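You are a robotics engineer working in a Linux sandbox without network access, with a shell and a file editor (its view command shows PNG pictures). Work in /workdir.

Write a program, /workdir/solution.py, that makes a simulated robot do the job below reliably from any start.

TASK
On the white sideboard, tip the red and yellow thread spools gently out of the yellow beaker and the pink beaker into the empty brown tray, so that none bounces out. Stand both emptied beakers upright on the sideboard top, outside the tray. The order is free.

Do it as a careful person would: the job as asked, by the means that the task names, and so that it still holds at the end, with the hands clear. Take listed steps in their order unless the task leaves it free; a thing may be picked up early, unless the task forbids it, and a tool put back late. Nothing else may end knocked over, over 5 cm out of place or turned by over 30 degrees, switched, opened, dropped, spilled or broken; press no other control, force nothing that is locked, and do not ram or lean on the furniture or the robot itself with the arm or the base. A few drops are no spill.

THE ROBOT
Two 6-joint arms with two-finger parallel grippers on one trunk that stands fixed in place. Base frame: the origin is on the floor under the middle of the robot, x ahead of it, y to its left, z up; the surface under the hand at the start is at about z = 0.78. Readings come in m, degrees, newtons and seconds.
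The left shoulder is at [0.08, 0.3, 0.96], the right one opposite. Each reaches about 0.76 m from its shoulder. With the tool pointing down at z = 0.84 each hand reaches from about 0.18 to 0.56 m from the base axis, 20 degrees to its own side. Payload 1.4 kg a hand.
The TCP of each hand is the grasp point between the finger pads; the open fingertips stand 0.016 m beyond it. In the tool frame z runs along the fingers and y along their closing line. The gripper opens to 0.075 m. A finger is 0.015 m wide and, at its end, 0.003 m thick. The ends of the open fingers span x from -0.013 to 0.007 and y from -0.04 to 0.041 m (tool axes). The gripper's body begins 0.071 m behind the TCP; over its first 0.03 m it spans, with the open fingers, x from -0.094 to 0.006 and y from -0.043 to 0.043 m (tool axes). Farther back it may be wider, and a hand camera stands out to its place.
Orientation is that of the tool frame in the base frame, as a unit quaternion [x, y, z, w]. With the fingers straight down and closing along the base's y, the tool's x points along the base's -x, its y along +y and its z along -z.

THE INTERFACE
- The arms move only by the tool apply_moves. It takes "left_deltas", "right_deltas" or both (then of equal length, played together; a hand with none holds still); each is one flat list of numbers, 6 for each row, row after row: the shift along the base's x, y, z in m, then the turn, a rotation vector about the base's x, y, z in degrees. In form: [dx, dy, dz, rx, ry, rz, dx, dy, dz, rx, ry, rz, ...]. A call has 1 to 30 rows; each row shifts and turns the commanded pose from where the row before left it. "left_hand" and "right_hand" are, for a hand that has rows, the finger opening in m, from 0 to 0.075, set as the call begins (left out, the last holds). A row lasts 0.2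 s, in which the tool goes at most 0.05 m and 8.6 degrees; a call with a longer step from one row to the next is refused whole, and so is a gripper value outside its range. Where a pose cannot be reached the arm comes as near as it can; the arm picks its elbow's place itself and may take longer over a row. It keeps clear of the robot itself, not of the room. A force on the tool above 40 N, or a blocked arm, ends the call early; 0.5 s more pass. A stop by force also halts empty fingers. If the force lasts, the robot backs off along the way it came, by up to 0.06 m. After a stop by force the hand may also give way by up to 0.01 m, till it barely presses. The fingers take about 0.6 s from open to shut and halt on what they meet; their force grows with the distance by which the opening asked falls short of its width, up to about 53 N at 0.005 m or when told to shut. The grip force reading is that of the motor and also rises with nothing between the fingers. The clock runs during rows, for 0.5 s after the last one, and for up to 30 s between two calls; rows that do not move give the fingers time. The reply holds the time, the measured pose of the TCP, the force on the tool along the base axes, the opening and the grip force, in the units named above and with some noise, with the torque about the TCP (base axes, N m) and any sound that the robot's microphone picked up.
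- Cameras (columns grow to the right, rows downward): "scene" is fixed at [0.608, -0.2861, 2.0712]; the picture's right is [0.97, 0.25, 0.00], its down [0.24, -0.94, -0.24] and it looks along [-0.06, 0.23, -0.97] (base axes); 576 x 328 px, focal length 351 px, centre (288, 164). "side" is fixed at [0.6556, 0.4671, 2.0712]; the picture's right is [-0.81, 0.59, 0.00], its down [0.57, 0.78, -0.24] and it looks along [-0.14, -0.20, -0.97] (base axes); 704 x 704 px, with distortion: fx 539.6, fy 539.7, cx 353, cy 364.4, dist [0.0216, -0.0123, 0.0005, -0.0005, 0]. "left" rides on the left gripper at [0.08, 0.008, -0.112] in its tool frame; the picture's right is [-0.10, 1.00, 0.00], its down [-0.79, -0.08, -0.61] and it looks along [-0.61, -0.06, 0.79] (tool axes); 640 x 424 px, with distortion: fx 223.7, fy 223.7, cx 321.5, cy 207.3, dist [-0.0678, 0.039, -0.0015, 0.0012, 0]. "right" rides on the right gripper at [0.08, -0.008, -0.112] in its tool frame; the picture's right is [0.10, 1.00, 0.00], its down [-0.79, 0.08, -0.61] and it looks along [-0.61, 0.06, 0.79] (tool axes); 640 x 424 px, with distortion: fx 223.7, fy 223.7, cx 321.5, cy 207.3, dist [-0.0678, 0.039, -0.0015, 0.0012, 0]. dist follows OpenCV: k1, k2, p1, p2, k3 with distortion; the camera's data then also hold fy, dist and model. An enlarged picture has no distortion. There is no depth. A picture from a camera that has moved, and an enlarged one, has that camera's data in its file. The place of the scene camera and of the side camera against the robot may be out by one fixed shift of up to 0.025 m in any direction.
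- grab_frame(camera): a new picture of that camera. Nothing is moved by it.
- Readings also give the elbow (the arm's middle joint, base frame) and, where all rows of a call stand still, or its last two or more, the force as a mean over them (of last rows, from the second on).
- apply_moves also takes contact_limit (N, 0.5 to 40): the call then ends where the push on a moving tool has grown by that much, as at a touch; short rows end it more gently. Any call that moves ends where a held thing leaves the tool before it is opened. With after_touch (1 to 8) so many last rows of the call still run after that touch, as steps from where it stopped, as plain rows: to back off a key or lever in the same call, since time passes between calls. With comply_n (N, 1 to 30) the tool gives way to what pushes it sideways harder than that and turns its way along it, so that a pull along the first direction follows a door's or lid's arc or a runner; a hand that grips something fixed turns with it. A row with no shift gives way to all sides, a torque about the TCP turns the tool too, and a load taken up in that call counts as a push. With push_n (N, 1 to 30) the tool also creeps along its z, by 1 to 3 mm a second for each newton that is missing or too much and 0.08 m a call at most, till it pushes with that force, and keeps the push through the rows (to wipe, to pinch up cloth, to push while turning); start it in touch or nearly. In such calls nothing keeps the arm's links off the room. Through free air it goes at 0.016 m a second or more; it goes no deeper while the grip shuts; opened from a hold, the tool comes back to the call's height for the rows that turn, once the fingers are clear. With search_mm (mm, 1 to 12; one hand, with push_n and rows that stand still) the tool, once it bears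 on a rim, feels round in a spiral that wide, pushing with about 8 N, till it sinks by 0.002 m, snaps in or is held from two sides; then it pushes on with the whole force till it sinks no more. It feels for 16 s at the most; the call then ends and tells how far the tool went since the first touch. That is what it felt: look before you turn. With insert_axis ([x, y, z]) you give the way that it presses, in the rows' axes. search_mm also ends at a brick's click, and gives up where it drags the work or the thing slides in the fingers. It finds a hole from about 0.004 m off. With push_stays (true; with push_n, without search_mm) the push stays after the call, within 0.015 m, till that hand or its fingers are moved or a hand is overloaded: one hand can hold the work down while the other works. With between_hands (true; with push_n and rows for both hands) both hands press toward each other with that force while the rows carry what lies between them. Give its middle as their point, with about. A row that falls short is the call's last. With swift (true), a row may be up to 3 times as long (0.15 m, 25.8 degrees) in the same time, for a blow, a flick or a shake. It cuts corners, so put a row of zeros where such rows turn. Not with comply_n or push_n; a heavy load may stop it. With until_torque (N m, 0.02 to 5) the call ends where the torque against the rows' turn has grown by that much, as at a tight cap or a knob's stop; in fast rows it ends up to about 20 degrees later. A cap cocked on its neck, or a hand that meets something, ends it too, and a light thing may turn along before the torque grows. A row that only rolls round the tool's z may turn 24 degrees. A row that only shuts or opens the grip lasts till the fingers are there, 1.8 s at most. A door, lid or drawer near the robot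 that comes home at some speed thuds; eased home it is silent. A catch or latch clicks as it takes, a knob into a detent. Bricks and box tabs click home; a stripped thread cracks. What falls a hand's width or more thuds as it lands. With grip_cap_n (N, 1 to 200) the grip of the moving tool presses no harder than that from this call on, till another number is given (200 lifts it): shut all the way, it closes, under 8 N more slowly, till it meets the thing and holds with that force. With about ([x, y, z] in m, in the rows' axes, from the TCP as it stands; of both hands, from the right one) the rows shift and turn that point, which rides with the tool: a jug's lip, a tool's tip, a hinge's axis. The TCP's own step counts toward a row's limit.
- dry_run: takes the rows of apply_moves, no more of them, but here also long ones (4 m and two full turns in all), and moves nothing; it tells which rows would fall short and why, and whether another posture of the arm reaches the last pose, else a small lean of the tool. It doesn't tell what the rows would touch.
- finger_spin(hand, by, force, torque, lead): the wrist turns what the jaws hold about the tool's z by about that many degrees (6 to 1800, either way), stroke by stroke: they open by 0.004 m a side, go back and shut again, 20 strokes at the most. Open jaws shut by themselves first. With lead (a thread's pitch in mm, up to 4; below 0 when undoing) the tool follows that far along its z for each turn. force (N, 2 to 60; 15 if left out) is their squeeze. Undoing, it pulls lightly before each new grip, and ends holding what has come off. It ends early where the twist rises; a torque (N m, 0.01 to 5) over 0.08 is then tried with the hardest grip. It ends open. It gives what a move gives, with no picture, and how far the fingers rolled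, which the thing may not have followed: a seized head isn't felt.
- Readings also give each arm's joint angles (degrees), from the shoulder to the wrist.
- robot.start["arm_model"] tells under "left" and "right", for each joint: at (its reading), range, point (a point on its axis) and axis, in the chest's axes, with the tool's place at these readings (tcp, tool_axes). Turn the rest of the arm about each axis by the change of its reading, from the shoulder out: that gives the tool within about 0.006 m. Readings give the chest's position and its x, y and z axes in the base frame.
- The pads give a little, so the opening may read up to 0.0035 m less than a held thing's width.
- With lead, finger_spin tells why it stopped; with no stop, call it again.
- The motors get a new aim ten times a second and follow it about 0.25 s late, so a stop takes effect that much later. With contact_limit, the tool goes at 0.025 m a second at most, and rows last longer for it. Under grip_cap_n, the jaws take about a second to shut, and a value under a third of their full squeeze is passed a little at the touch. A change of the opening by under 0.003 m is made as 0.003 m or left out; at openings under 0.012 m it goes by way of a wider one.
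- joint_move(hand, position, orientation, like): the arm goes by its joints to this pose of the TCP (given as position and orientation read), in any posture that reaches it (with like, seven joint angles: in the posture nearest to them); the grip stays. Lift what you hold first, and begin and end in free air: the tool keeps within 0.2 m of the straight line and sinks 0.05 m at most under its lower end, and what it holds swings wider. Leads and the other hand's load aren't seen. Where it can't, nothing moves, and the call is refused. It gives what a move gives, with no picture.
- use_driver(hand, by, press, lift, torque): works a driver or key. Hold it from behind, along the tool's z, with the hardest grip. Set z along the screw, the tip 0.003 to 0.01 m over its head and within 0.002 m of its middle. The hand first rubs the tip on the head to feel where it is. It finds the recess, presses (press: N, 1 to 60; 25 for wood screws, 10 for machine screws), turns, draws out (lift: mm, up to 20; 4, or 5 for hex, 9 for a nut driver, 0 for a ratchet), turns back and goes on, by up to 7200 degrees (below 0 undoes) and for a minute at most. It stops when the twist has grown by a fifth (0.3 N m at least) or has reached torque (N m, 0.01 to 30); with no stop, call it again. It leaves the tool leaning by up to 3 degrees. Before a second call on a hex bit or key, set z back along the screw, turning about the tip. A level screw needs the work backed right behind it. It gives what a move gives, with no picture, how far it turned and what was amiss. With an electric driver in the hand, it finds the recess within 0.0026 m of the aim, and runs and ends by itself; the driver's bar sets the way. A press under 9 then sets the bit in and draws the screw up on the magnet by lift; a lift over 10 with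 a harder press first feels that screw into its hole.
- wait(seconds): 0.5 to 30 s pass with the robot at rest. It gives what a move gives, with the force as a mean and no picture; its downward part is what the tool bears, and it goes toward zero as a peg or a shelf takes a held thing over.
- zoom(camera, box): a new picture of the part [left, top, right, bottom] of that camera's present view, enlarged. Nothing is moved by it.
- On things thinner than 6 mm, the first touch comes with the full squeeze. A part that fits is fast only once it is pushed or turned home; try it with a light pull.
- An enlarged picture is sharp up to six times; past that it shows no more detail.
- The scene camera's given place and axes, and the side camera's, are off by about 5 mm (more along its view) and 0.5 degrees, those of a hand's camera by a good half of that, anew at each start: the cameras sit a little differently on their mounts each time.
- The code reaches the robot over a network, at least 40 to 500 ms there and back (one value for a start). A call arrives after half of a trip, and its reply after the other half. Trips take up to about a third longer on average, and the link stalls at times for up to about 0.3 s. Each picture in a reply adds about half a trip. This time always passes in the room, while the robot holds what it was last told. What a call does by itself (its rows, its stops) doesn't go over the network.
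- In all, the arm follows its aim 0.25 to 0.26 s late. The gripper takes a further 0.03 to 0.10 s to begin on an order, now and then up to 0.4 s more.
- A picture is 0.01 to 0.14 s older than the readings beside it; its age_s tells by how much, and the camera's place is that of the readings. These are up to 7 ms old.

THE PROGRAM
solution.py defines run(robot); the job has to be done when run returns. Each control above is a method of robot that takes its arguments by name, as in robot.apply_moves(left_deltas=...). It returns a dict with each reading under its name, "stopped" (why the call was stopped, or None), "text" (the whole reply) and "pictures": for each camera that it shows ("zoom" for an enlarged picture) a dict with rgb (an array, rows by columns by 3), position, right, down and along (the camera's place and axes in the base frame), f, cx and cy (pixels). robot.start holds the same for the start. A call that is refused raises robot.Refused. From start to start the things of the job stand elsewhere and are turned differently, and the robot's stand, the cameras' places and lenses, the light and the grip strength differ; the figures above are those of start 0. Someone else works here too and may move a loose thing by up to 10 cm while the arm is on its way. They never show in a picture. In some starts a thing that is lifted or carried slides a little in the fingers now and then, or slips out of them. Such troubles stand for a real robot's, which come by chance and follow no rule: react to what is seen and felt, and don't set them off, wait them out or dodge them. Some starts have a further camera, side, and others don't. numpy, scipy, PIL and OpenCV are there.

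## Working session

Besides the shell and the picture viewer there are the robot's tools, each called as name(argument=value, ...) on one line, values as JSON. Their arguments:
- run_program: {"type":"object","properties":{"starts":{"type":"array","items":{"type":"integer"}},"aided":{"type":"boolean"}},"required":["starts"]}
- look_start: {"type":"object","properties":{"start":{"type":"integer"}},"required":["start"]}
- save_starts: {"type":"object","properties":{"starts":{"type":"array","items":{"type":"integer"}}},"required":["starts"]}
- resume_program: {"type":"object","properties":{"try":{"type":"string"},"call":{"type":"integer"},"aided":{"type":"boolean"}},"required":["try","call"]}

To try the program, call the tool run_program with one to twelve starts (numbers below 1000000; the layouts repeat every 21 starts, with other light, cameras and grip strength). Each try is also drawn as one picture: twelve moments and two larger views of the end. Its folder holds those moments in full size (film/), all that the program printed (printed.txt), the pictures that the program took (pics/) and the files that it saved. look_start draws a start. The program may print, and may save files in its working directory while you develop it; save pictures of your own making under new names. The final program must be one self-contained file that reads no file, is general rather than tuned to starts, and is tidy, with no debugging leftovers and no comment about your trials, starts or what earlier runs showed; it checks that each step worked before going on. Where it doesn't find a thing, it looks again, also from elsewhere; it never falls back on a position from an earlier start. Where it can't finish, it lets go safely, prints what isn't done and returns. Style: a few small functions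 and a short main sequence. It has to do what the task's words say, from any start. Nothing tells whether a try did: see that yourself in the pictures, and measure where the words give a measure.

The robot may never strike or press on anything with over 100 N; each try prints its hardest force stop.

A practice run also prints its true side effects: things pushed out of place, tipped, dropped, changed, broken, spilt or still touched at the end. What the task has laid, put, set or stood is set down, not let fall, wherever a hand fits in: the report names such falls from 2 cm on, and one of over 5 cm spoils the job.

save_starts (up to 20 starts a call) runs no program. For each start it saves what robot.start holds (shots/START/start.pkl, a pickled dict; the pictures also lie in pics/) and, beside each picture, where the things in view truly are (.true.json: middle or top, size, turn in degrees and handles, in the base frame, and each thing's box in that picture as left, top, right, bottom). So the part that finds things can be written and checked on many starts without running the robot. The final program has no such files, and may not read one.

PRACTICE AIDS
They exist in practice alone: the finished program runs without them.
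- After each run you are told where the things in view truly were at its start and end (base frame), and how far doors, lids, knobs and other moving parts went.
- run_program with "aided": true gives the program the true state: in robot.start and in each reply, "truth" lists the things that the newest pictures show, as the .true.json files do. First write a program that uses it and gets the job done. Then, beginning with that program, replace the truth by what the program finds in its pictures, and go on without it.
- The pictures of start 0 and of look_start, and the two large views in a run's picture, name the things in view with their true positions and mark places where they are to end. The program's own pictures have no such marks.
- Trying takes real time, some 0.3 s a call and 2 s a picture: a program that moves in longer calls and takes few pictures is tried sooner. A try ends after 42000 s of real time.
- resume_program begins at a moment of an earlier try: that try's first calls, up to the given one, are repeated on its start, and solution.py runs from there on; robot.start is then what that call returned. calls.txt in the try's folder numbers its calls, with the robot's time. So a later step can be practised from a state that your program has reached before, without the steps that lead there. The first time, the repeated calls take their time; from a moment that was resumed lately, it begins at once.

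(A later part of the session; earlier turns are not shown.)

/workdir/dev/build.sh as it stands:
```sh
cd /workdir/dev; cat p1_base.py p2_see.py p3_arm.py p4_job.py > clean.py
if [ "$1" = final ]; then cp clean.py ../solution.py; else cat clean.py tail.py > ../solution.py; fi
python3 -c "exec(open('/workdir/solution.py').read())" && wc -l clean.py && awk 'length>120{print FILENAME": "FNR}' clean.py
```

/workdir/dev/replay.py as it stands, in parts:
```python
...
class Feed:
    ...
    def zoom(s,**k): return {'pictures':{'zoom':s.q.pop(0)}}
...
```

run_program(starts=[60,61,62,63,64,65,66,67,68,69,70,71])

```text
start 60: the program ran to its end; ended at 312 s after 130 calls; force stops 0; side effects: catchall was pushed out of place; picture: runs/024_start60/film.png
truly, at the start (base frame, m): plastic beaker middle [0.52, -0.25, 0.823], turned 0.0 degrees; catch-all tray middle [0.537, -0.012, 0.8], turned -86.0 degrees; thread spool middle [0.52, -0.25, 0.809], turned 0.0 degrees; sideboard top top [0.652, 0.045, 0.78], turned -90.0 degrees; plastic beaker middle [0.52, 0.25, 0.823], turned 0.0 degrees; thread spool middle [0.52, 0.25, 0.809], turned 0.0 degrees; toothbrush middle [0.451, 0.41, 0.787], turned -30.0 degrees; hand sanitiser bottle middle [0.41, -0.495, 0.83], turned -60.0 degrees; hand wipes pack middle [0.505, 0.52, 0.85], turned -15.0 degrees; baby wipes pack middle [0.505, 0.52, 0.807], turned 160.0 degrees; baby oil bottle middle [0.6, -0.47, 0.868], turned 0.0 degrees; sticky notes pack middle [0.582, -0.049, 0.795], turned 4.0 degrees; cotton pads pack middle [0.695, 0.462, 0.825], turned -5.0 degrees; carved money toad middle [0.735, 0.35, 0.845], turned 0.0 degrees; ballpoint pen middle [0.45, 0.637, 0.784], turned 5.0 degrees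; tape roll middle [0.71, 0.15, 0.792], turned 0.0 degrees
truly, at the end (base frame, m): plastic beaker middle [0.536, -0.25, 0.823], turned -1.0 degrees; catch-all tray middle [0.524, 0.054, 0.8], turned -97.0 degrees; thread spool middle [0.522, -0.052, 0.798], turned 13.0 degrees; sideboard top top [0.652, 0.045, 0.78], turned -90.0 degrees; plastic beaker middle [0.543, 0.272, 0.823], turned 4.0 degrees; thread spool middle [0.471, 0.152, 0.798], turned -54.0 degrees; hand sanitiser bottle middle [0.41, -0.495, 0.83], turned -60.0 degrees; ballpoint pen middle [0.45, 0.637, 0.784], turned 5.0 degrees; hand wipes pack middle [0.505, 0.52, 0.85], turned -15.0 degrees; toothbrush middle [0.451, 0.41, 0.787], turned -30.0 degrees; baby wipes pack middle [0.505, 0.52, 0.807], turned 160.0 degrees
truly, parts that move: sideboard near door turns from 0 (shut) to 100 (open) degrees: 0 at the start, 0 to 0 on the way, 0 at the end; sideboard top drawer slides from 0 (shut) to 363 (open) mm: 0 at the start, 0 to 0 on the way, 0 at the end; sideboard second drawer slides from 0 (shut) to 363 (open) mm: 0 at the start, 0 to 0 on the way, 0 at the end
there is no way to tip the pink beaker over the tray
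Done: both spools are in the tray, both beakers stand.

start 61: the program ran to its end; ended at 199 s after 89 calls; force stops 0; side effects: none; picture: runs/024_start61/film.png
truly, at the start (base frame, m): plastic beaker middle [0.52, -0.25, 0.823], turned 0.0 degrees; catch-all tray middle [0.58, -0.086, 0.8], turned 1.0 degrees; thread spool middle [0.52, -0.25, 0.809], turned 0.0 degrees; sideboard top top [0.652, 0.045, 0.78], turned -90.0 degrees; plastic beaker middle [0.52, 0.25, 0.823], turned 0.0 degrees; thread spool middle [0.52, 0.25, 0.809], turned 0.0 degrees; toothbrush middle [0.451, 0.41, 0.787], turned -30.0 degrees; hand sanitiser bottle middle [0.41, -0.495, 0.83], turned -60.0 degrees; hand wipes pack middle [0.505, 0.52, 0.85], turned -15.0 degrees; baby wipes pack middle [0.505, 0.52, 0.807], turned 160.0 degrees; baby oil bottle middle [0.6, -0.47, 0.868], turned 0.0 degrees; cotton pads pack middle [0.695, 0.462, 0.825], turned -5.0 degrees; carved money toad middle [0.735, 0.35, 0.845], turned 0.0 degrees; sticky notes pack middle [0.619, -0.043, 0.795], turned 91.0 degrees; ballpoint pen middle [0.45, 0.637, 0.784], turned 5.0 degrees; tape roll middle [0.71, 0.15, 0.792], turned 0.0 degrees
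truly, at the end (base frame, m): plastic beaker middle [0.528, -0.257, 0.823], turned -9.0 degrees; catch-all tray middle [0.58, -0.086, 0.8], turned 1.0 degrees; thread spool middle [0.581, -0.145, 0.798], turned 21.0 degrees; sideboard top top [0.652, 0.045, 0.78], turned -90.0 degrees; plastic beaker middle [0.524, 0.25, 0.823], turned -1.0 degrees; thread spool middle [0.477, -0.146, 0.798], turned 88.0 degrees; hand sanitiser bottle middle [0.41, -0.495, 0.83], turned -60.0 degrees; ballpoint pen middle [0.45, 0.637, 0.784], turned 5.0 degrees; hand wipes pack middle [0.505, 0.52, 0.85], turned -15.0 degrees; toothbrush middle [0.451, 0.41, 0.787], turned -30.0 degrees
truly, parts that move: sideboard near door turns from 0 (shut) to 100 (open) degrees: 0 at the start, 0 to 0 on the way, 0 at the end; sideboard top drawer slides from 0 (shut) to 363 (open) mm: 0 at the start, 0 to 0 on the way, 0 at the end; sideboard second drawer slides from 0 (shut) to 363 (open) mm: 0 at the start, 0 to 0 on the way, 0 at the end
Done: both spools are in the tray, both beakers stand.

start 62: the program ran to its end; ended at 197 s after 88 calls; force stops 0; side effects: none; picture: runs/024_start62/film.png
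truly, at the start (base frame, m): plastic beaker middle [0.52, -0.25, 0.823], turned 0.0 degrees; catch-all tray middle [0.504, -0.06, 0.8], turned 2.0 degrees; thread spool middle [0.52, -0.25, 0.809], turned 0.0 degrees; sideboard top top [0.652, 0.045, 0.78], turned -90.0 degrees; plastic beaker middle [0.52, 0.25, 0.823], turned 0.0 degrees; thread spool middle [0.52, 0.25, 0.809], turned 0.0 degrees; toothbrush middle [0.451, 0.41, 0.787], turned -30.0 degrees; hand sanitiser bottle middle [0.41, -0.495, 0.83], turned -60.0 degrees; hand wipes pack middle [0.505, 0.52, 0.85], turned -15.0 degrees; baby wipes pack middle [0.505, 0.52, 0.807], turned 160.0 degrees; baby oil bottle middle [0.6, -0.47, 0.868], turned 0.0 degrees; sticky notes pack middle [0.542, -0.017, 0.795], turned 92.0 degrees; cotton pads pack middle [0.695, 0.462, 0.825], turned -5.0 degrees; carved money toad middle [0.735, 0.35, 0.845], turned 0.0 degrees; ballpoint pen middle [0.45, 0.637, 0.784], turned 5.0 degrees; tape roll middle [0.71, 0.15, 0.792], turned 0.0 degrees
truly, at the end (base frame, m): plastic beaker middle [0.529, -0.251, 0.823], turned 4.0 degrees; catch-all tray middle [0.504, -0.059, 0.8], turned 2.0 degrees; thread spool middle [0.448, -0.119, 0.798], turned -172.0 degrees; sideboard top top [0.652, 0.045, 0.78], turned -90.0 degrees; plastic beaker middle [0.524, 0.246, 0.823], turned -9.0 degrees; thread spool middle [0.494, -0.033, 0.798], turned 2.0 degrees; hand sanitiser bottle middle [0.41, -0.495, 0.83], turned -60.0 degrees; ballpoint pen middle [0.45, 0.637, 0.784], turned 5.0 degrees; hand wipes pack middle [0.505, 0.52, 0.85], turned -15.0 degrees; toothbrush middle [0.451, 0.41, 0.787], turned -30.0 degrees; baby wipes pack middle [0.505, 0.52, 0.807],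 turned 160.0 degrees
truly, parts that move: sideboard near door turns from 0 (shut) to 100 (open) degrees: 0 at the start, 0 to 0 on the way, 0 at the end; sideboard top drawer slides from 0 (shut) to 363 (open) mm: 0 at the start, 0 to 0 on the way, 0 at the end; sideboard second drawer slides from 0 (shut) to 363 (open) mm: 0 at the start, 0 to 0 on the way, 0 at the end
Done: both spools are in the tray, both beakers stand.

start 63: the program ran to its end; ended at 199 s after 90 calls; force stops 0; side effects: none; picture: runs/024_start63/film.png
truly, at the start (base frame, m): plastic beaker middle [0.52, -0.2, 0.823], turned 0.0 degrees; catch-all tray middle [0.475, 0.098, 0.8], turned -93.0 degrees; thread spool middle [0.52, -0.2, 0.809], turned 0.0 degrees; sideboard top top [0.652, 0.095, 0.78], turned -90.0 degrees; plastic beaker middle [0.52, 0.3, 0.823], turned 0.0 degrees; thread spool middle [0.52, 0.3, 0.809], turned 0.0 degrees; hand sanitiser bottle middle [0.41, -0.445, 0.83], turned -60.0 degrees; toothbrush middle [0.451, 0.46, 0.787], turned -30.0 degrees; baby oil bottle middle [0.6, -0.42, 0.868], turned 0.0 degrees; sticky notes pack middle [0.515, 0.056, 0.795], turned -3.0 degrees; hand wipes pack middle [0.505, 0.57, 0.85], turned -15.0 degrees; baby wipes pack middle [0.505, 0.57, 0.807], turned 160.0 degrees; tape roll middle [0.71, 0.2, 0.792], turned 0.0 degrees; carved money toad middle [0.735, 0.4, 0.845], turned 0.0 degrees; card wallet case middle [0.73, -0.42, 0.791], turned 0.0 degrees; cotton pads pack middle [0.695, 0.512, 0.825], turned -5.0 degrees
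truly, at the end (base frame, m): plastic beaker middle [0.524, -0.2, 0.823], turned 0.0 degrees; catch-all tray middle [0.474, 0.099, 0.8], turned -94.0 degrees; thread spool middle [0.468, -0.015, 0.798], turned -150.0 degrees; sideboard top top [0.652, 0.095, 0.78], turned -90.0 degrees; plastic beaker middle [0.538, 0.319, 0.823], turned 9.0 degrees; thread spool middle [0.481, 0.173, 0.798], turned -38.0 degrees; hand sanitiser bottle middle [0.41, -0.445, 0.83], turned -60.0 degrees; toothbrush middle [0.451, 0.46, 0.787], turned -30.0 degrees; ballpoint pen middle [0.45, 0.687, 0.784], turned 5.0 degrees; hand wipes pack middle [0.505, 0.57, 0.85], turned -15.0 degrees; baby wipes pack middle [0.505, 0.57, 0.807], turned 160.0 degrees
truly, parts that move: sideboard near door turns from 0 (shut) to 100 (open) degrees: 0 at the start, 0 to 0 on the way, 0 at the end; sideboard top drawer slides from 0 (shut) to 363 (open) mm: 0 at the start, 0 to 0 on the way, 0 at the end; sideboard second drawer slides from 0 (shut) to 363 (open) mm: 0 at the start, 0 to 0 on the way, 0 at the end
Done: both spools are in the tray, both beakers stand.

start 64: the program ran to its end; ended at 202 s after 89 calls; force stops 0; side effects: none; picture: runs/024_start64/film.png
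truly, at the start (base frame, m): plastic beaker middle [0.47, -0.25, 0.823], turned 0.0 degrees; catch-all tray middle [0.482, 0.039, 0.8], turned 88.0 degrees; thread spool middle [0.47, -0.25, 0.809], turned 0.0 degrees; sideboard top top [0.602, 0.045, 0.78], turned -90.0 degrees; plastic beaker middle [0.47, 0.25, 0.823], turned 0.0 degrees; thread spool middle [0.47, 0.25, 0.809], turned 0.0 degrees; toothbrush middle [0.401, 0.41, 0.787], turned -30.0 degrees; hand sanitiser bottle middle [0.36, -0.495, 0.83], turned -60.0 degrees; hand wipes pack middle [0.455, 0.52, 0.85], turned -15.0 degrees; baby oil bottle middle [0.55, -0.47, 0.868], turned 0.0 degrees; sticky notes pack middle [0.441, 0.08, 0.795], turned 178.0 degrees; baby wipes pack middle [0.455, 0.52, 0.807], turned 160.0 degrees; carved money toad middle [0.685, 0.35, 0.845], turned 0.0 degrees; cotton pads pack middle [0.645, 0.462, 0.825], turned -5.0 degrees; tape roll middle [0.66, 0.15, 0.792], turned 0.0 degrees; card wallet case middle [0.68, -0.47, 0.791], turned 0.0 degrees
truly, at the end (base frame, m): plastic beaker middle [0.486, -0.25, 0.823], turned 19.0 degrees; catch-all tray middle [0.482, 0.039, 0.8], turned 88.0 degrees; thread spool middle [0.481, -0.036, 0.809], turned -78.0 degrees; sideboard top top [0.602, 0.045, 0.78], turned -90.0 degrees; plastic beaker middle [0.487, 0.258, 0.823], turned -6.0 degrees; thread spool middle [0.534, 0.021, 0.798], turned -9.0 degrees; hand sanitiser bottle middle [0.36, -0.495, 0.83], turned -60.0 degrees; ballpoint pen middle [0.4, 0.637, 0.784], turned 5.0 degrees; hand wipes pack middle [0.455, 0.52, 0.85], turned -15.0 degrees; toothbrush middle [0.401, 0.41, 0.787], turned -30.0 degrees; baby wipes pack middle [0.455, 0.52, 0.807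], turned 160.0 degrees
truly, parts that move: sideboard near door turns from 0 (shut) to 100 (open) degrees: 0 at the start, 0 to 0 on the way, 0 at the end; sideboard top drawer slides from 0 (shut) to 363 (open) mm: 0 at the start, 0 to 0 on the way, 0 at the end; sideboard second drawer slides from 0 (shut) to 363 (open) mm: 0 at the start, 0 to 0 on the way, 0 at the end
Done: both spools are in the tray, both beakers stand.

start 65: the program ran to its end; ended at 200 s after 90 calls; force stops 0; side effects: none; picture: runs/024_start65/film.png
truly, at the start (base frame, m): plastic beaker middle [0.57, -0.3, 0.823], turned 0.0 degrees; catch-all tray middle [0.563, -0.041, 0.8], turned 80.0 degrees; thread spool middle [0.57, -0.3, 0.809], turned 0.0 degrees; sideboard top top [0.702, -0.005, 0.78], turned -90.0 degrees; plastic beaker middle [0.57, 0.2, 0.823], turned 0.0 degrees; thread spool middle [0.57, 0.2, 0.809], turned 0.0 degrees; toothbrush middle [0.501, 0.36, 0.787], turned -30.0 degrees; hand sanitiser bottle middle [0.46, -0.545, 0.83], turned -60.0 degrees; hand wipes pack middle [0.555, 0.47, 0.85], turned -15.0 degrees; baby wipes pack middle [0.555, 0.47, 0.807], turned 160.0 degrees; ballpoint pen middle [0.5, 0.587, 0.784], turned 5.0 degrees; sticky notes pack middle [0.528, 0.005, 0.795], turned 170.0 degrees; baby oil bottle middle [0.65, -0.52, 0.868], turned 0.0 degrees; cotton pads pack middle [0.745, 0.412, 0.825], turned -5.0 degrees; carved money toad middle [0.785, 0.3, 0.845], turned 0.0 degrees; sideboard far door middle [0.453, 0.405, 0.48], turned to 0.0 degrees (shut 0.0, open 100.0)
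truly, at the end (base frame, m): plastic beaker middle [0.582, -0.305, 0.823], turned -9.0 degrees; catch-all tray middle [0.563, -0.041, 0.8], turned 80.0 degrees; thread spool middle [0.496, -0.071, 0.798], turned -130.0 degrees; sideboard top top [0.702, -0.005, 0.78], turned -90.0 degrees; plastic beaker middle [0.576, 0.197, 0.823], turned -1.0 degrees; thread spool middle [0.621, -0.112, 0.798], turned -63.0 degrees; hand sanitiser bottle middle [0.46, -0.545, 0.83], turned -60.0 degrees
truly, parts that move: sideboard far door turns from 0 (shut) to 100 (open) degrees: 0 at the start, 0 to 0 on the way, 0 at the end; sideboard top drawer slides from 0 (shut) to 363 (open) mm: 0 at the start, 0 to 0 on the way, 0 at the end; sideboard near door turns from 0 (shut) to 100 (open) degrees: 0 at the start, 0 to 0 on the way, 0 at the end; sideboard second drawer slides from 0 (shut) to 363 (open) mm: 0 at the start, 0 to 0 on the way, 0 at the end
Done: both spools are in the tray, both beakers stand.

start 66: the program ran to its end; ended at 226 s after 89 calls; force stops 0; side effects: none; picture: runs/024_start66/film.png
truly, at the start (base frame, m): plastic beaker middle [0.47, -0.25, 0.823], turned 0.0 degrees; catch-all tray middle [0.497, -0.081, 0.8], turned 5.0 degrees; thread spool middle [0.47, -0.25, 0.809], turned 0.0 degrees; sideboard top top [0.602, 0.045, 0.78], turned -90.0 degrees; plastic beaker middle [0.47, 0.25, 0.823], turned 0.0 degrees; thread spool middle [0.47, 0.25, 0.809], turned 0.0 degrees; toothbrush middle [0.401, 0.41, 0.787], turned -30.0 degrees; hand sanitiser bottle middle [0.36, -0.495, 0.83], turned -60.0 degrees; hand wipes pack middle [0.455, 0.52, 0.85], turned -15.0 degrees; baby oil bottle middle [0.55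, -0.47, 0.868], turned 0.0 degrees; baby wipes pack middle [0.455, 0.52, 0.807], turned 160.0 degrees; carved money toad middle [0.685, 0.35, 0.845], turned 0.0 degrees; cotton pads pack middle [0.645, 0.462, 0.825], turned -5.0 degrees; sticky notes pack middle [0.533, -0.035, 0.795], turned 95.0 degrees; tape roll middle [0.66, 0.15, 0.792], turned 0.0 degrees; card wallet case middle [0.68, -0.47, 0.791], turned 0.0 degrees
truly, at the end (base frame, m): plastic beaker middle [0.477, -0.262, 0.823], turned -17.0 degrees; catch-all tray middle [0.497, -0.081, 0.8], turned 5.0 degrees; thread spool middle [0.375, -0.066, 0.798], turned 45.0 degrees; sideboard top top [0.602, 0.045, 0.78], turned -90.0 degrees; plastic beaker middle [0.484, 0.246, 0.823], turned -9.0 degrees; thread spool middle [0.442, -0.048, 0.809], turned -177.0 degrees; hand sanitiser bottle middle [0.36, -0.495, 0.83], turned -60.0 degrees; ballpoint pen middle [0.4, 0.637, 0.784], turned 5.0 degrees; hand wipes pack middle [0.455, 0.52, 0.85], turned -15.0 degrees; toothbrush middle [0.401, 0.41, 0.787], turned -30.0 degrees; baby wipes pack middle [0.455, 0.52, 0.807], turned 160.0 degrees
truly, parts that move: sideboard near door turns from 0 (shut) to 100 (open) degrees: 0 at the start, 0 to 0 on the way, 0 at the end; sideboard top drawer slides from 0 (shut) to 363 (open) mm: 0 at the start, 0 to 0 on the way, 0 at the end; sideboard second drawer slides from 0 (shut) to 363 (open) mm: 0 at the start, 0 to 0 on the way, 0 at the end
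Done: both spools are in the tray, both beakers stand.

start 67: the program ran to its end; ended at 269 s after 102 calls; force stops 0; side effects: none; picture: runs/024_start67/film.png
truly, at the start (base frame, m): plastic beaker middle [0.47, -0.25, 0.823], turned 0.0 degrees; catch-all tray middle [0.468, -0.038, 0.8], turned -97.0 degrees; thread spool middle [0.47, -0.25, 0.809], turned 0.0 degrees; sideboard top top [0.602, 0.045, 0.78], turned -90.0 degrees; plastic beaker middle [0.47, 0.25, 0.823], turned 0.0 degrees; thread spool middle [0.47, 0.25, 0.809], turned 0.0 degrees; toothbrush middle [0.401, 0.41, 0.787], turned -30.0 degrees; hand sanitiser bottle middle [0.36, -0.495, 0.83], turned -60.0 degrees; baby oil bottle middle [0.55, -0.47, 0.868], turned 0.0 degrees; hand wipes pack middle [0.455, 0.52, 0.85], turned -15.0 degrees; baby wipes pack middle [0.455, 0.52, 0.807], turned 160.0 degrees; sticky notes pack middle [0.505, -0.083, 0.795], turned -7.0 degrees; carved money toad middle [0.685, 0.35, 0.845], turned 0.0 degrees; cotton pads pack middle [0.645, 0.462, 0.825], turned -5.0 degrees; tape roll middle [0.66, 0.15, 0.792], turned 0.0 degrees; card wallet case middle [0.68, -0.47, 0.791], turned 0.0 degrees
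truly, at the end (base frame, m): plastic beaker middle [0.485, -0.256, 0.823], turned -22.0 degrees; catch-all tray middle [0.468, -0.038, 0.8], turned -97.0 degrees; thread spool middle [0.529, -0.023, 0.798], turned -133.0 degrees; sideboard top top [0.602, 0.045, 0.78], turned -90.0 degrees; plastic beaker middle [0.479, 0.249, 0.823], turned 4.0 degrees; thread spool middle [0.408, 0.018, 0.798], turned -36.0 degrees; hand sanitiser bottle middle [0.36, -0.495, 0.83], turned -60.0 degrees; ballpoint pen middle [0.4, 0.637, 0.784], turned 5.0 degrees; hand wipes pack middle [0.455, 0.52, 0.85], turned -15.0 degrees; toothbrush middle [0.401, 0.41, 0.787], turned -30.0 degrees; baby wipes pack middle [0.455, 0.52, 0.807], turned 160.0 degrees
truly, parts that move: sideboard near door turns from 0 (shut) to 100 (open) degrees: 0 at the start, 0 to 0 on the way, 0 at the end; sideboard top drawer slides from 0 (shut) to 363 (open) mm: 0 at the start, 0 to 0 on the way, 0 at the end
Done: both spools are in the tray, both beakers stand.

start 68: the program ran to its end; ended at 227 s after 93 calls; force stops 0; side effects: none; picture: runs/024_start68/film.png
truly, at the start (base frame, m): plastic beaker middle [0.52, -0.3, 0.823], turned 0.0 degrees; catch-all tray middle [0.518, -0.083, 0.8], turned -79.0 degrees; thread spool middle [0.52, -0.3, 0.809], turned 0.0 degrees; sideboard top top [0.652, -0.005, 0.78], turned -90.0 degrees; plastic beaker middle [0.52, 0.2, 0.823], turned 0.0 degrees; thread spool middle [0.52, 0.2, 0.809], turned 0.0 degrees; hand sanitiser bottle middle [0.41, -0.545, 0.83], turned -60.0 degrees; toothbrush middle [0.451, 0.36, 0.787], turned -30.0 degrees; hand wipes pack middle [0.505, 0.47, 0.85], turned -15.0 degrees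; baby wipes pack middle [0.505, 0.47, 0.807], turned 160.0 degrees; baby oil bottle middle [0.6, -0.52, 0.868], turned 0.0 degrees; ballpoint pen middle [0.45, 0.587, 0.784], turned 5.0 degrees; cotton pads pack middle [0.695, 0.412, 0.825], turned -5.0 degrees; carved money toad middle [0.735, 0.3, 0.845], turned 0.0 degrees; tape roll middle [0.71, 0.1, 0.792], turned 0.0 degrees; sideboard far door middle [0.403, 0.405, 0.48], turned to 0.0 degrees (shut 0.0, open 100.0)
truly, at the end (base frame, m): plastic beaker middle [0.536, -0.31, 0.823], turned 1.0 degrees; catch-all tray middle [0.519, -0.082, 0.8], turned -79.0 degrees; thread spool middle [0.48, 0.033, 0.798], turned -168.0 degrees; sideboard top top [0.652, -0.005, 0.78], turned -90.0 degrees; plastic beaker middle [0.53, 0.201, 0.823], turned -5.0 degrees; thread spool middle [0.494, -0.09, 0.798], turned 152.0 degrees; hand sanitiser bottle middle [0.41, -0.545, 0.83], turned -60.0 degrees; ballpoint pen middle [0.45, 0.587, 0.784], turned 5.0 degrees
truly, parts that move: sideboard far door turns from 0 (shut) to 100 (open) degrees: 0 at the start, 0 to 0 on the way, 0 at the end; sideboard near door turns from 0 (shut) to 100 (open) degrees: 0 at the start, 0 to 0 on the way, 0 at the end; sideboard top drawer slides from 0 (shut) to 363 (open) mm: 0 at the start, 0 to 0 on the way, 0 at the end; sideboard second drawer slides from 0 (shut) to 363 (open) mm: 0 at the start, 0 to 0 on the way, 0 at the end
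Done: both spools are in the tray, both beakers stand.

start 69: the program ran to its end; ended at 205 s after 90 calls; force stops 0; side effects: none; picture: runs/024_start69/film.png
truly, at the start (base frame, m): plastic beaker middle [0.57, -0.3, 0.823], turned 0.0 degrees; catch-all tray middle [0.551, -0.067, 0.8], turned 77.0 degrees; thread spool middle [0.57, -0.3, 0.809], turned 0.0 degrees; sideboard top top [0.702, -0.005, 0.78], turned -90.0 degrees; plastic beaker middle [0.57, 0.2, 0.823], turned 0.0 degrees; thread spool middle [0.57, 0.2, 0.809], turned 0.0 degrees; toothbrush middle [0.501, 0.36, 0.787], turned -30.0 degrees; hand sanitiser bottle middle [0.46, -0.545, 0.83], turned -60.0 degrees; hand wipes pack middle [0.555, 0.47, 0.85], turned -15.0 degrees; baby wipes pack middle [0.555, 0.47, 0.807], turned 160.0 degrees; ballpoint pen middle [0.5, 0.587, 0.784], turned 5.0 degrees; baby oil bottle middle [0.65, -0.52, 0.868], turned 0.0 degrees; sticky notes pack middle [0.519, -0.018, 0.795], turned 167.0 degrees; cotton pads pack middle [0.745, 0.412, 0.825], turned -5.0 degrees; carved money toad middle [0.785, 0.3, 0.845], turned 0.0 degrees; sideboard far door middle [0.453, 0.405, 0.48], turned to 0.0 degrees (shut 0.0, open 100.0)
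truly, at the end (base frame, m): plastic beaker middle [0.581, -0.297, 0.823], turned 2.0 degrees; catch-all tray middle [0.551, -0.067, 0.8], turned 77.0 degrees; thread spool middle [0.485, -0.064, 0.798], turned 69.0 degrees; sideboard top top [0.702, -0.005, 0.78], turned -90.0 degrees; plastic beaker middle [0.586, 0.199, 0.823], turned 24.0 degrees; thread spool middle [0.541, -0.086, 0.808], turned -46.0 degrees; hand sanitiser bottle middle [0.46, -0.545, 0.83], turned -60.0 degrees; ballpoint pen middle [0.5, 0.587, 0.784], turned 5.0 degrees
truly, parts that move: sideboard far door turns from 0 (shut) to 100 (open) degrees: 0 at the start, 0 to 0 on the way, 0 at the end; sideboard top drawer slides from 0 (shut) to 363 (open) mm: 0 at the start, 0 to 0 on the way, 0 at the end; sideboard near door turns from 0 (shut) to 100 (open) degrees: 0 at the start, 0 to 0 on the way, 0 at the end; sideboard second drawer slides from 0 (shut) to 363 (open) mm: 0 at the start, 0 to 0 on the way, 0 at the end
Done: both spools are in the tray, both beakers stand.

start 70: the program ran to its end; ended at 186 s after 89 calls; force stops 0; side effects: none; picture: runs/024_start70/film.png
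truly, at the start (base frame, m): plastic beaker middle [0.52, -0.3, 0.823], turned 0.0 degrees; catch-all tray middle [0.511, -0.037, 0.8], turned 88.0 degrees; thread spool middle [0.52, -0.3, 0.809], turned 0.0 degrees; sideboard top top [0.652, -0.005, 0.78], turned -90.0 degrees; plastic beaker middle [0.52, 0.2, 0.823], turned 0.0 degrees; thread spool middle [0.52, 0.2, 0.809], turned 0.0 degrees; hand sanitiser bottle middle [0.41, -0.545, 0.83], turned -60.0 degrees; toothbrush middle [0.451, 0.36, 0.787], turned -30.0 degrees; hand wipes pack middle [0.505, 0.47, 0.85], turned -15.0 degrees; baby wipes pack middle [0.505, 0.47, 0.807], turned 160.0 degrees; baby oil bottle middle [0.6, -0.52, 0.868], turned 0.0 degrees; ballpoint pen middle [0.45, 0.587, 0.784], turned 5.0 degrees; sticky notes pack middle [0.47, 0.004, 0.795], turned 178.0 degrees; cotton pads pack middle [0.695, 0.412, 0.825], turned -5.0 degrees; carved money toad middle [0.735, 0.3, 0.845], turned 0.0 degrees; tape roll middle [0.71, 0.1, 0.792], turned 0.0 degrees
truly, at the end (base frame, m): plastic beaker middle [0.528, -0.3, 0.823], turned 0.0 degrees; catch-all tray middle [0.511, -0.037, 0.8], turned 88.0 degrees; thread spool middle [0.464, -0.155, 0.798], turned 175.0 degrees; sideboard top top [0.652, -0.005, 0.78], turned -90.0 degrees; plastic beaker middle [0.523, 0.201, 0.823], turned -2.0 degrees; thread spool middle [0.557, -0.157, 0.798], turned -72.0 degrees; hand sanitiser bottle middle [0.41, -0.545, 0.83], turned -60.0 degrees; ballpoint pen middle [0.45, 0.587, 0.784], turned 5.0 degrees
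truly, parts that move: sideboard near door turns from 0 (shut) to 100 (open) degrees: 0 at the start, 0 to 0 on the way, 0 at the end; sideboard top drawer slides from 0 (shut) to 363 (open) mm: 0 at the start, 0 to 0 on the way, 0 at the end; sideboard second drawer slides from 0 (shut) to 363 (open) mm: 0 at the start, 0 to 0 on the way, 0 at the end
Done: both spools are in the tray, both beakers stand.

start 71: the program ran to its end; ended at 235 s after 89 calls; force stops 0; side effects: none; picture: runs/024_start71/film.png
truly, at the start (base frame, m): plastic beaker middle [0.47, -0.25, 0.823], turned 0.0 degrees; catch-all tray middle [0.475, -0.049, 0.8], turned 90.0 degrees; thread spool middle [0.47, -0.25, 0.809], turned 0.0 degrees; sideboard top top [0.602, 0.045, 0.78], turned -90.0 degrees; plastic beaker middle [0.47, 0.25, 0.823], turned 0.0 degrees; thread spool middle [0.47, 0.25, 0.809], turned 0.0 degrees; toothbrush middle [0.401, 0.41, 0.787], turned -30.0 degrees; hand sanitiser bottle middle [0.36, -0.495, 0.83], turned -60.0 degrees; hand wipes pack middle [0.455, 0.52, 0.85], turned -15.0 degrees; baby oil bottle middle [0.55, -0.47, 0.868], turned 0.0 degrees; baby wipes pack middle [0.455, 0.52, 0.807], turned 160.0 degrees; carved money toad middle [0.685, 0.35, 0.845], turned 0.0 degrees; cotton pads pack middle [0.645, 0.462, 0.825], turned -5.0 degrees; sticky notes pack middle [0.433, -0.009, 0.795], turned -180.0 degrees; tape roll middle [0.66, 0.15, 0.792], turned 0.0 degrees; card wallet case middle [0.68, -0.47, 0.791], turned 0.0 degrees
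truly, at the end (base frame, m): plastic beaker middle [0.483, -0.27, 0.823], turned -34.0 degrees; catch-all tray middle [0.475, -0.049, 0.8], turned 90.0 degrees; thread spool middle [0.547, -0.169, 0.798], turned -7.0 degrees; sideboard top top [0.602, 0.045, 0.78], turned -90.0 degrees; plastic beaker middle [0.478, 0.249, 0.823], turned 23.0 degrees; thread spool middle [0.475, -0.135, 0.798], turned 52.0 degrees; hand sanitiser bottle middle [0.36, -0.495, 0.83], turned -60.0 degrees; ballpoint pen middle [0.4, 0.637, 0.784], turned 5.0 degrees; hand wipes pack middle [0.455, 0.52, 0.85], turned -15.0 degrees; toothbrush middle [0.401, 0.41, 0.787], turned -30.0 degrees; baby wipes pack middle [0.455, 0.52, 0.807], turned 160.0 degrees
truly, parts that move: sideboard near door turns from 0 (shut) to 100 (open) degrees: 0 at the start, 0 to 0 on the way, 0 at the end; sideboard top drawer slides from 0 (shut) to 363 (open) mm: 0 at the start, 0 to 0 on the way, 0 at the end
Done: both spools are in the tray, both beakers stand.
```

View /workdir/runs/024_start60/film.png

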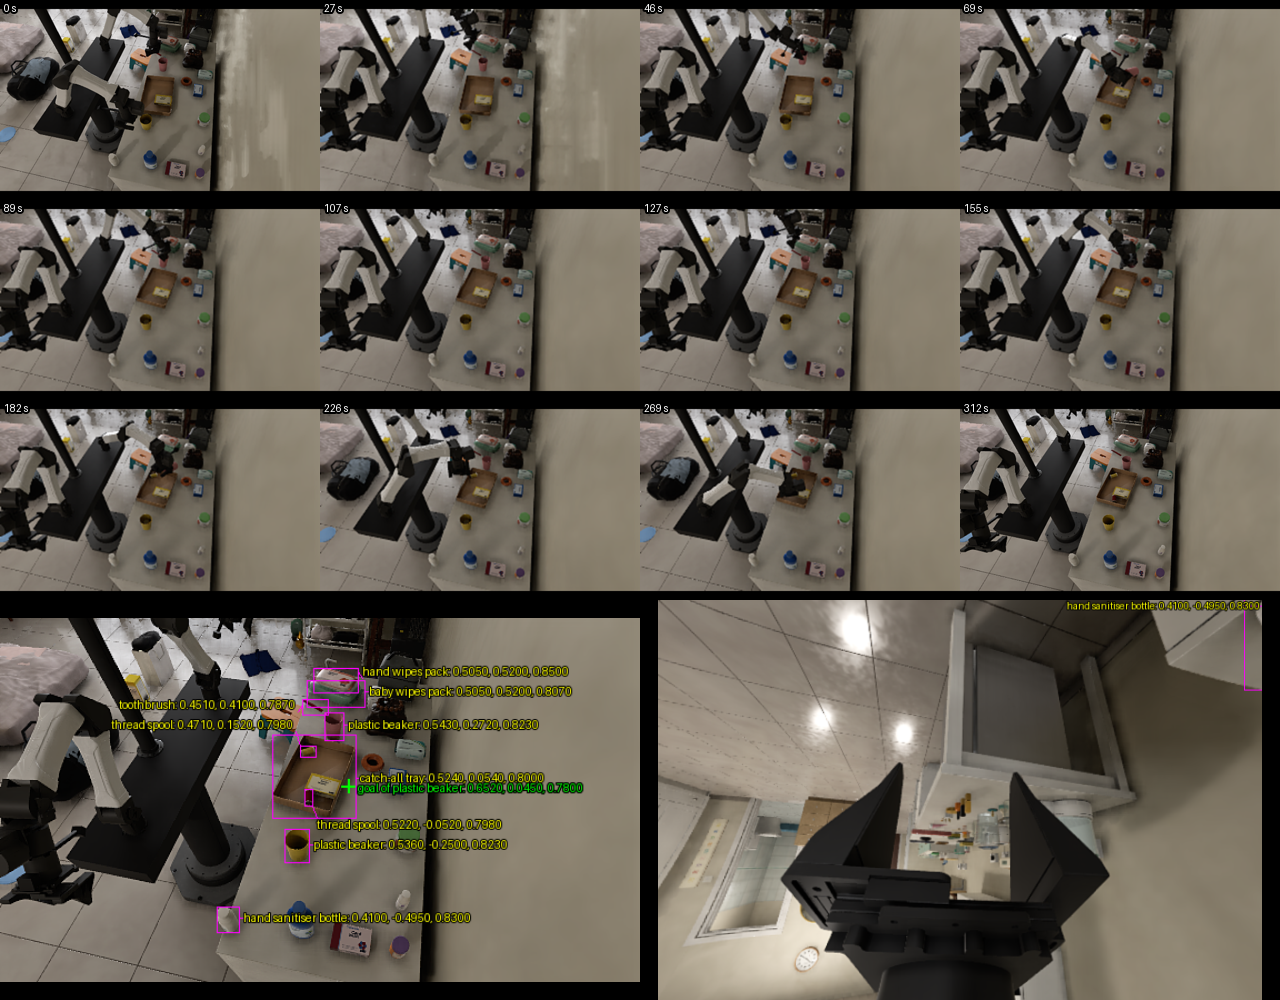

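```bash
cd /workdir/runs/024_start60 && ls . pics film | head -80; cut -c1-200 calls.txt | head -70
```

```text
.:
calls.txt
film
film.png
pics
printed.txt
solution.py

film:
00_0s.png
01_27s.png
02_46s.png
03_69s.png
04_89s.png
05_107s.png
06_127s.png
07_155s.png
08_182s.png
09_226s.png
10_269s.png
11_312s.png

pics:
000_left.json
000_left.png
000_right.json
000_right.png
000_scene.json
000_scene.png
000_side.json
000_side.png
004_zoom.json
004_zoom.png
005_zoom.json
005_zoom.png
009_zoom.json
009_zoom.png
012_zoom.json
012_zoom.png
015_zoom.json
015_zoom.png
018_zoom.json
018_zoom.png
021_zoom.json
021_zoom.png
026_zoom.json
026_zoom.png
029_zoom.json
029_zoom.png
033_zoom.json
033_zoom.png
039_zoom.json
039_zoom.png
040_zoom.json
040_zoom.png
041_zoom.json
041_zoom.png
044_zoom.json
044_zoom.png
057_zoom.json
057_zoom.png
058_zoom.json
058_zoom.png
063_zoom.json
063_zoom.png
066_zoom.json
066_zoom.png
068_zoom.json
068_zoom.png
072_zoom.json
072_zoom.png
074_zoom.json
074_zoom.png
079_zoom.json
079_zoom.png
083_zoom.json
083_zoom.png
084_zoom.json
084_zoom.png
101_zoom.json
1 4.7 s apply_moves
2 9.4 s apply_moves
3 9.6 s zoom
4 10.2 s zoom
5 18.9 s apply_moves
6 20.4 s apply_moves
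7 20.6 s zoom
8 27.0 s apply_moves
9 27.2 s zoom
10 32.1 s apply_moves
11 32.3 s zoom
12 34.8 s apply_moves
13 36.1 s apply_moves
14 36.2 s zoom
15 38.8 s apply_moves
16 39.0 s zoom
17 40.8 s apply_moves
18 43.7 s apply_moves
19 46.1 s apply_moves
20 46.3 s zoom
21 53.3 s apply_moves
22 53.5 s zoom
23 61.2 s apply_moves
24 65.3 s apply_moves
25 65.5 s zoom
26 68.8 s apply_moves
27 75.6 s apply_moves
28 79.1 s apply_moves
29 79.3 s zoom
30 79.7 s zoom
31 80.3 s zoom
32 84.2 s apply_moves
33 84.4 s zoom
34 86.5 s apply_moves
35 88.0 s apply_moves
36 89.4 s apply_moves
37 92.9 s apply_moves
38 94.5 s apply_moves
39 96.4 s apply_moves
40 98.3 s apply_moves
41 100.8 s apply_moves
42 105.9 s apply_moves
43 106.1 s zoom
44 106.7 s zoom
45 116.0 s apply_moves
46 120.5 s apply_moves
47 120.7 s zoom
48 127.5 s apply_moves
49 127.6 s zoom
50 132.8 s apply_moves
51 133.0 s zoom
52 135.4 s apply_moves
53 136.7 s apply_moves
54 137.1 s zoom
55 139.8 s apply_moves
56 139.9 s zoom
57 141.8 s apply_moves
58 144.7 s apply_moves
59 147.2 s apply_moves
60 147.4 s zoom
61 155.2 s apply_moves
62 159.5 s apply_moves
63 159.7 s zoom
64 160.9 s zoom
65 162.4 s apply_moves
66 163.8 s apply_moves
67 165.5 s apply_moves
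68 168.0 s apply_moves
69 170.3 s apply_moves
70 172.8 s apply_moves
```

```bash
cd /workdir/runs/024_start60 && python3 - <<'E'
from PIL import Image
fs=['pics/009_zoom.png','pics/021_zoom.png','pics/026_zoom.png','pics/029_zoom.png','pics/033_zoom.png','film/03_69s.png']
ims=[Image.open(f).convert('RGB').resize((640,424)) for f in fs]
W=Image.new('RGB',(1280,424*3))
for i,im in enumerate(ims): W.paste(im,((i%2)*640,(i//2)*424))
W.save('/workdir/t.png')
E
for f in 009 021 026 029 033; do python3 -c "
import json;d=json.load(open('pics/${f}_zoom.json'));print({k:d[k] for k in ('position','along')})"; done
```

```text
{'position': [0.4782, -0.0084, 1.1039], 'along': [0.1035, 0.1864, -0.977]}
{'position': [0.3869, 0.2563, 0.8214], 'along': [0.964, -0.0496, 0.2611]}
{'position': [0.3825, 0.2596, 0.8913], 'along': [0.9733, -0.0579, 0.2225]}
{'position': [0.4792, -0.0634, 1.0157], 'along': [0.151, 0.4407, -0.8849]}
{'position': [0.5626, 0.1126, 1.0254], 'along': [0.092, -0.079, -0.9926]}
```

View /workdir/t.png

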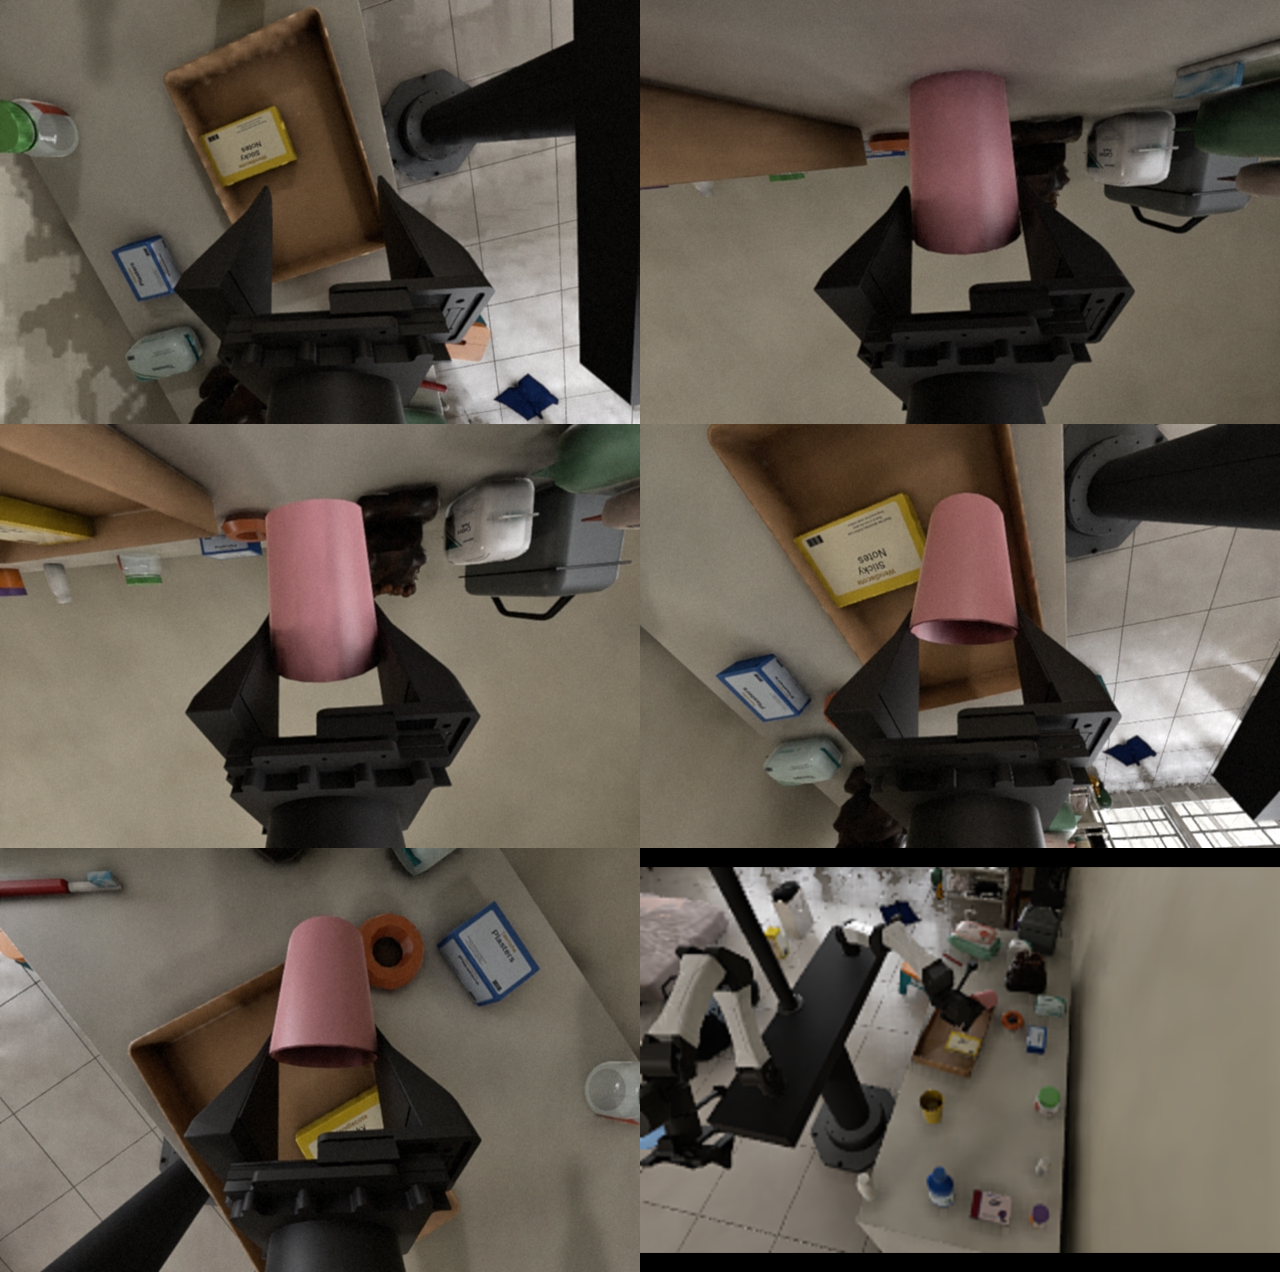

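```bash
cd /workdir && sh dev/build.sh
```

```text
1016 clean.py
```

run_program(starts=[60], aided=true)

```text
start 60: the program ran to its end; ended at 201 s after 88 calls; force stops 0; side effects: none; picture: runs/025_start60/film.png
truly, at the start (base frame, m): plastic beaker middle [0.52, -0.25, 0.823], turned 0.0 degrees; catch-all tray middle [0.537, -0.012, 0.8], turned -86.0 degrees; thread spool middle [0.52, -0.25, 0.809], turned 0.0 degrees; sideboard top top [0.652, 0.045, 0.78], turned -90.0 degrees; plastic beaker middle [0.52, 0.25, 0.823], turned 0.0 degrees; thread spool middle [0.52, 0.25, 0.809], turned 0.0 degrees; toothbrush middle [0.451, 0.41, 0.787], turned -30.0 degrees; hand sanitiser bottle middle [0.41, -0.495, 0.83], turned -60.0 degrees; hand wipes pack middle [0.505, 0.52, 0.85], turned -15.0 degrees; baby wipes pack middle [0.505, 0.52, 0.807], turned 160.0 degrees; baby oil bottle middle [0.6, -0.47, 0.868], turned 0.0 degrees; sticky notes pack middle [0.582, -0.049, 0.795], turned 4.0 degrees; cotton pads pack middle [0.695, 0.462, 0.825], turned -5.0 degrees; carved money toad middle [0.735, 0.35, 0.845], turned 0.0 degrees; ballpoint pen middle [0.45, 0.637, 0.784], turned 5.0 degrees; tape roll middle [0.71, 0.15, 0.792], turned 0.0 degrees
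truly, at the end (base frame, m): plastic beaker middle [0.533, -0.251, 0.823], turned -1.0 degrees; catch-all tray middle [0.537, -0.012, 0.8], turned -86.0 degrees; thread spool middle [0.49, -0.144, 0.812], turned 142.0 degrees; sideboard top top [0.652, 0.045, 0.78], turned -90.0 degrees; plastic beaker middle [0.529, 0.246, 0.823], turned 1.0 degrees; thread spool middle [0.536, 0.091, 0.798], turned 172.0 degrees; hand sanitiser bottle middle [0.41, -0.495, 0.83], turned -60.0 degrees; ballpoint pen middle [0.45, 0.637, 0.784], turned 5.0 degrees; hand wipes pack middle [0.505, 0.52, 0.85], turned -15.0 degrees; toothbrush middle [0.451, 0.41, 0.787], turned -30.0 degrees; baby wipes pack middle [0.505, 0.52, 0.807], turned 160.0 degrees
truly, parts that move: sideboard near door turns from 0 (shut) to 100 (open) degrees: 0 at the start, 0 to 0 on the way, 0 at the end; sideboard top drawer slides from 0 (shut) to 363 (open) mm: 0 at the start, 0 to 0 on the way, 0 at the end; sideboard second drawer slides from 0 (shut) to 363 (open) mm: 0 at the start, 0 to 0 on the way, 0 at the end
Done: both spools are in the tray, both beakers stand.
```

```bash
cd /workdir && cat > solution.py <<'E'
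import pickle
def run(robot):
    r = robot.wait(seconds=0.5)
    t = robot.grab_frame(camera="scene")
    th = t['truth']; th = th['things'] if isinstance(th, dict) else th
    for x in th:
        if any(k in x['name'] for k in ('tray', 'beaker', 'spool')): print(x['name'], x['centre'], x.get('yaw'), x.get('tilt'))
    print({k: v for k, v in r.items() if k.startswith('left')})
    robot.zoom(camera="side", box=[150, 150, 600, 600])
    pickle.dump({k: v for k, v in r.items()}, open('state.pkl', 'wb'))
E
```

```text
(no output)
```

resume_program(try="024_start60", call=22, aided=true)

```text
start 60: the program ran to its end; ended at 55 s after 3 calls; force stops 0; side effects: beaker tipped; beaker is still touched; picture: runs/026_start60/film.png
truly, at the start (base frame, m): plastic beaker middle [0.52, -0.25, 0.823], turned 0.0 degrees; catch-all tray middle [0.537, -0.012, 0.8], turned -86.0 degrees; thread spool middle [0.52, -0.25, 0.809], turned 0.0 degrees; sideboard top top [0.652, 0.045, 0.78], turned -90.0 degrees; plastic beaker middle [0.52, 0.25, 0.823], turned 0.0 degrees; thread spool middle [0.52, 0.25, 0.809], turned 0.0 degrees; toothbrush middle [0.451, 0.41, 0.787], turned -30.0 degrees; hand sanitiser bottle middle [0.41, -0.495, 0.83], turned -60.0 degrees; hand wipes pack middle [0.505, 0.52, 0.85], turned -15.0 degrees; baby wipes pack middle [0.505, 0.52, 0.807], turned 160.0 degrees; baby oil bottle middle [0.6, -0.47, 0.868], turned 0.0 degrees; sticky notes pack middle [0.582, -0.049, 0.795], turned 4.0 degrees; cotton pads pack middle [0.695, 0.462, 0.825], turned -5.0 degrees; carved money toad middle [0.735, 0.35, 0.845], turned 0.0 degrees; ballpoint pen middle [0.45, 0.637, 0.784], turned 5.0 degrees; tape roll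 middle [0.71, 0.15, 0.792], turned 0.0 degrees
truly, at the end (base frame, m): plastic beaker middle [0.52, -0.25, 0.823], turned 0.0 degrees; catch-all tray middle [0.537, -0.012, 0.8], turned -86.0 degrees; thread spool middle [0.52, -0.25, 0.809], turned 0.0 degrees; sideboard top top [0.652, 0.045, 0.78], turned -90.0 degrees; plastic beaker middle [0.492, -0.025, 0.859], turned 80.0 degrees; thread spool middle [0.492, -0.025, 0.841], turned 155.0 degrees; sticky notes pack middle [0.582, -0.049, 0.795], turned 4.0 degrees; sideboard top drawer middle [0.58, 0.045, 0.633], slid to 0.0 (shut 0.0, open 0.363); tape roll middle [0.71, 0.15, 0.792], turned 0.0 degrees; plasters box middle [0.8, 0.08, 0.795], turned -90.0 degrees; hand sanitiser bottle middle [0.41, -0.495, 0.83], turned -60.0 degrees; aloe gel jar cap middle [0.85, -0.15, 0.835], turned 0.0 degrees; aloe gel jar middle [0.85, -0.15, 0.809], turned 0.0 degrees; tissues pack middle [0.835, 0.23, 0.805], turned 0.0 degrees; carved money toad middle [0.735, 0.35, 0.845], turned 0.0 degrees; toothbrush middle [0.451, 0.41, 0.787], turned -30.0 degrees
truly, parts that move: sideboard near door turns from 0 (shut) to 100 (open) degrees: 0 at the start, 0 to 0 on the way, 0 at the end; sideboard top drawer slides from 0 (shut) to 363 (open) mm: 0 at the start, 0 to 0 on the way, 0 at the end
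plastic beaker [0.52, -0.25, 0.823] 0.0 0
catch-all tray [0.537, -0.012, 0.8] -86.0 0
thread spool [0.52, -0.25, 0.809] 0.0 0
plastic beaker [0.492, -0.025, 0.859] 80.0 46
thread spool [0.492, -0.025, 0.841] 155.0 51
{'left_position': [0.4985, -0.0069, 0.8917], 'left_orientation': [-0.654, 0.751, -0.071, -0.057], 'left_force': [-3.0, 2.7, -0.9], 'left_mean force': [-2.97, 1.82, -0.45], 'left_moment': [-0.01, 0.0, -0.03], 'left_width': 0.066, 'left_gripper_force': 13.9, 'left_joint angles': [27.8, 57.6, 0.0, 41.7, 75.4, 81.0, 110.3], 'left_elbow': [0.275, 0.1871, 1.101]}
```

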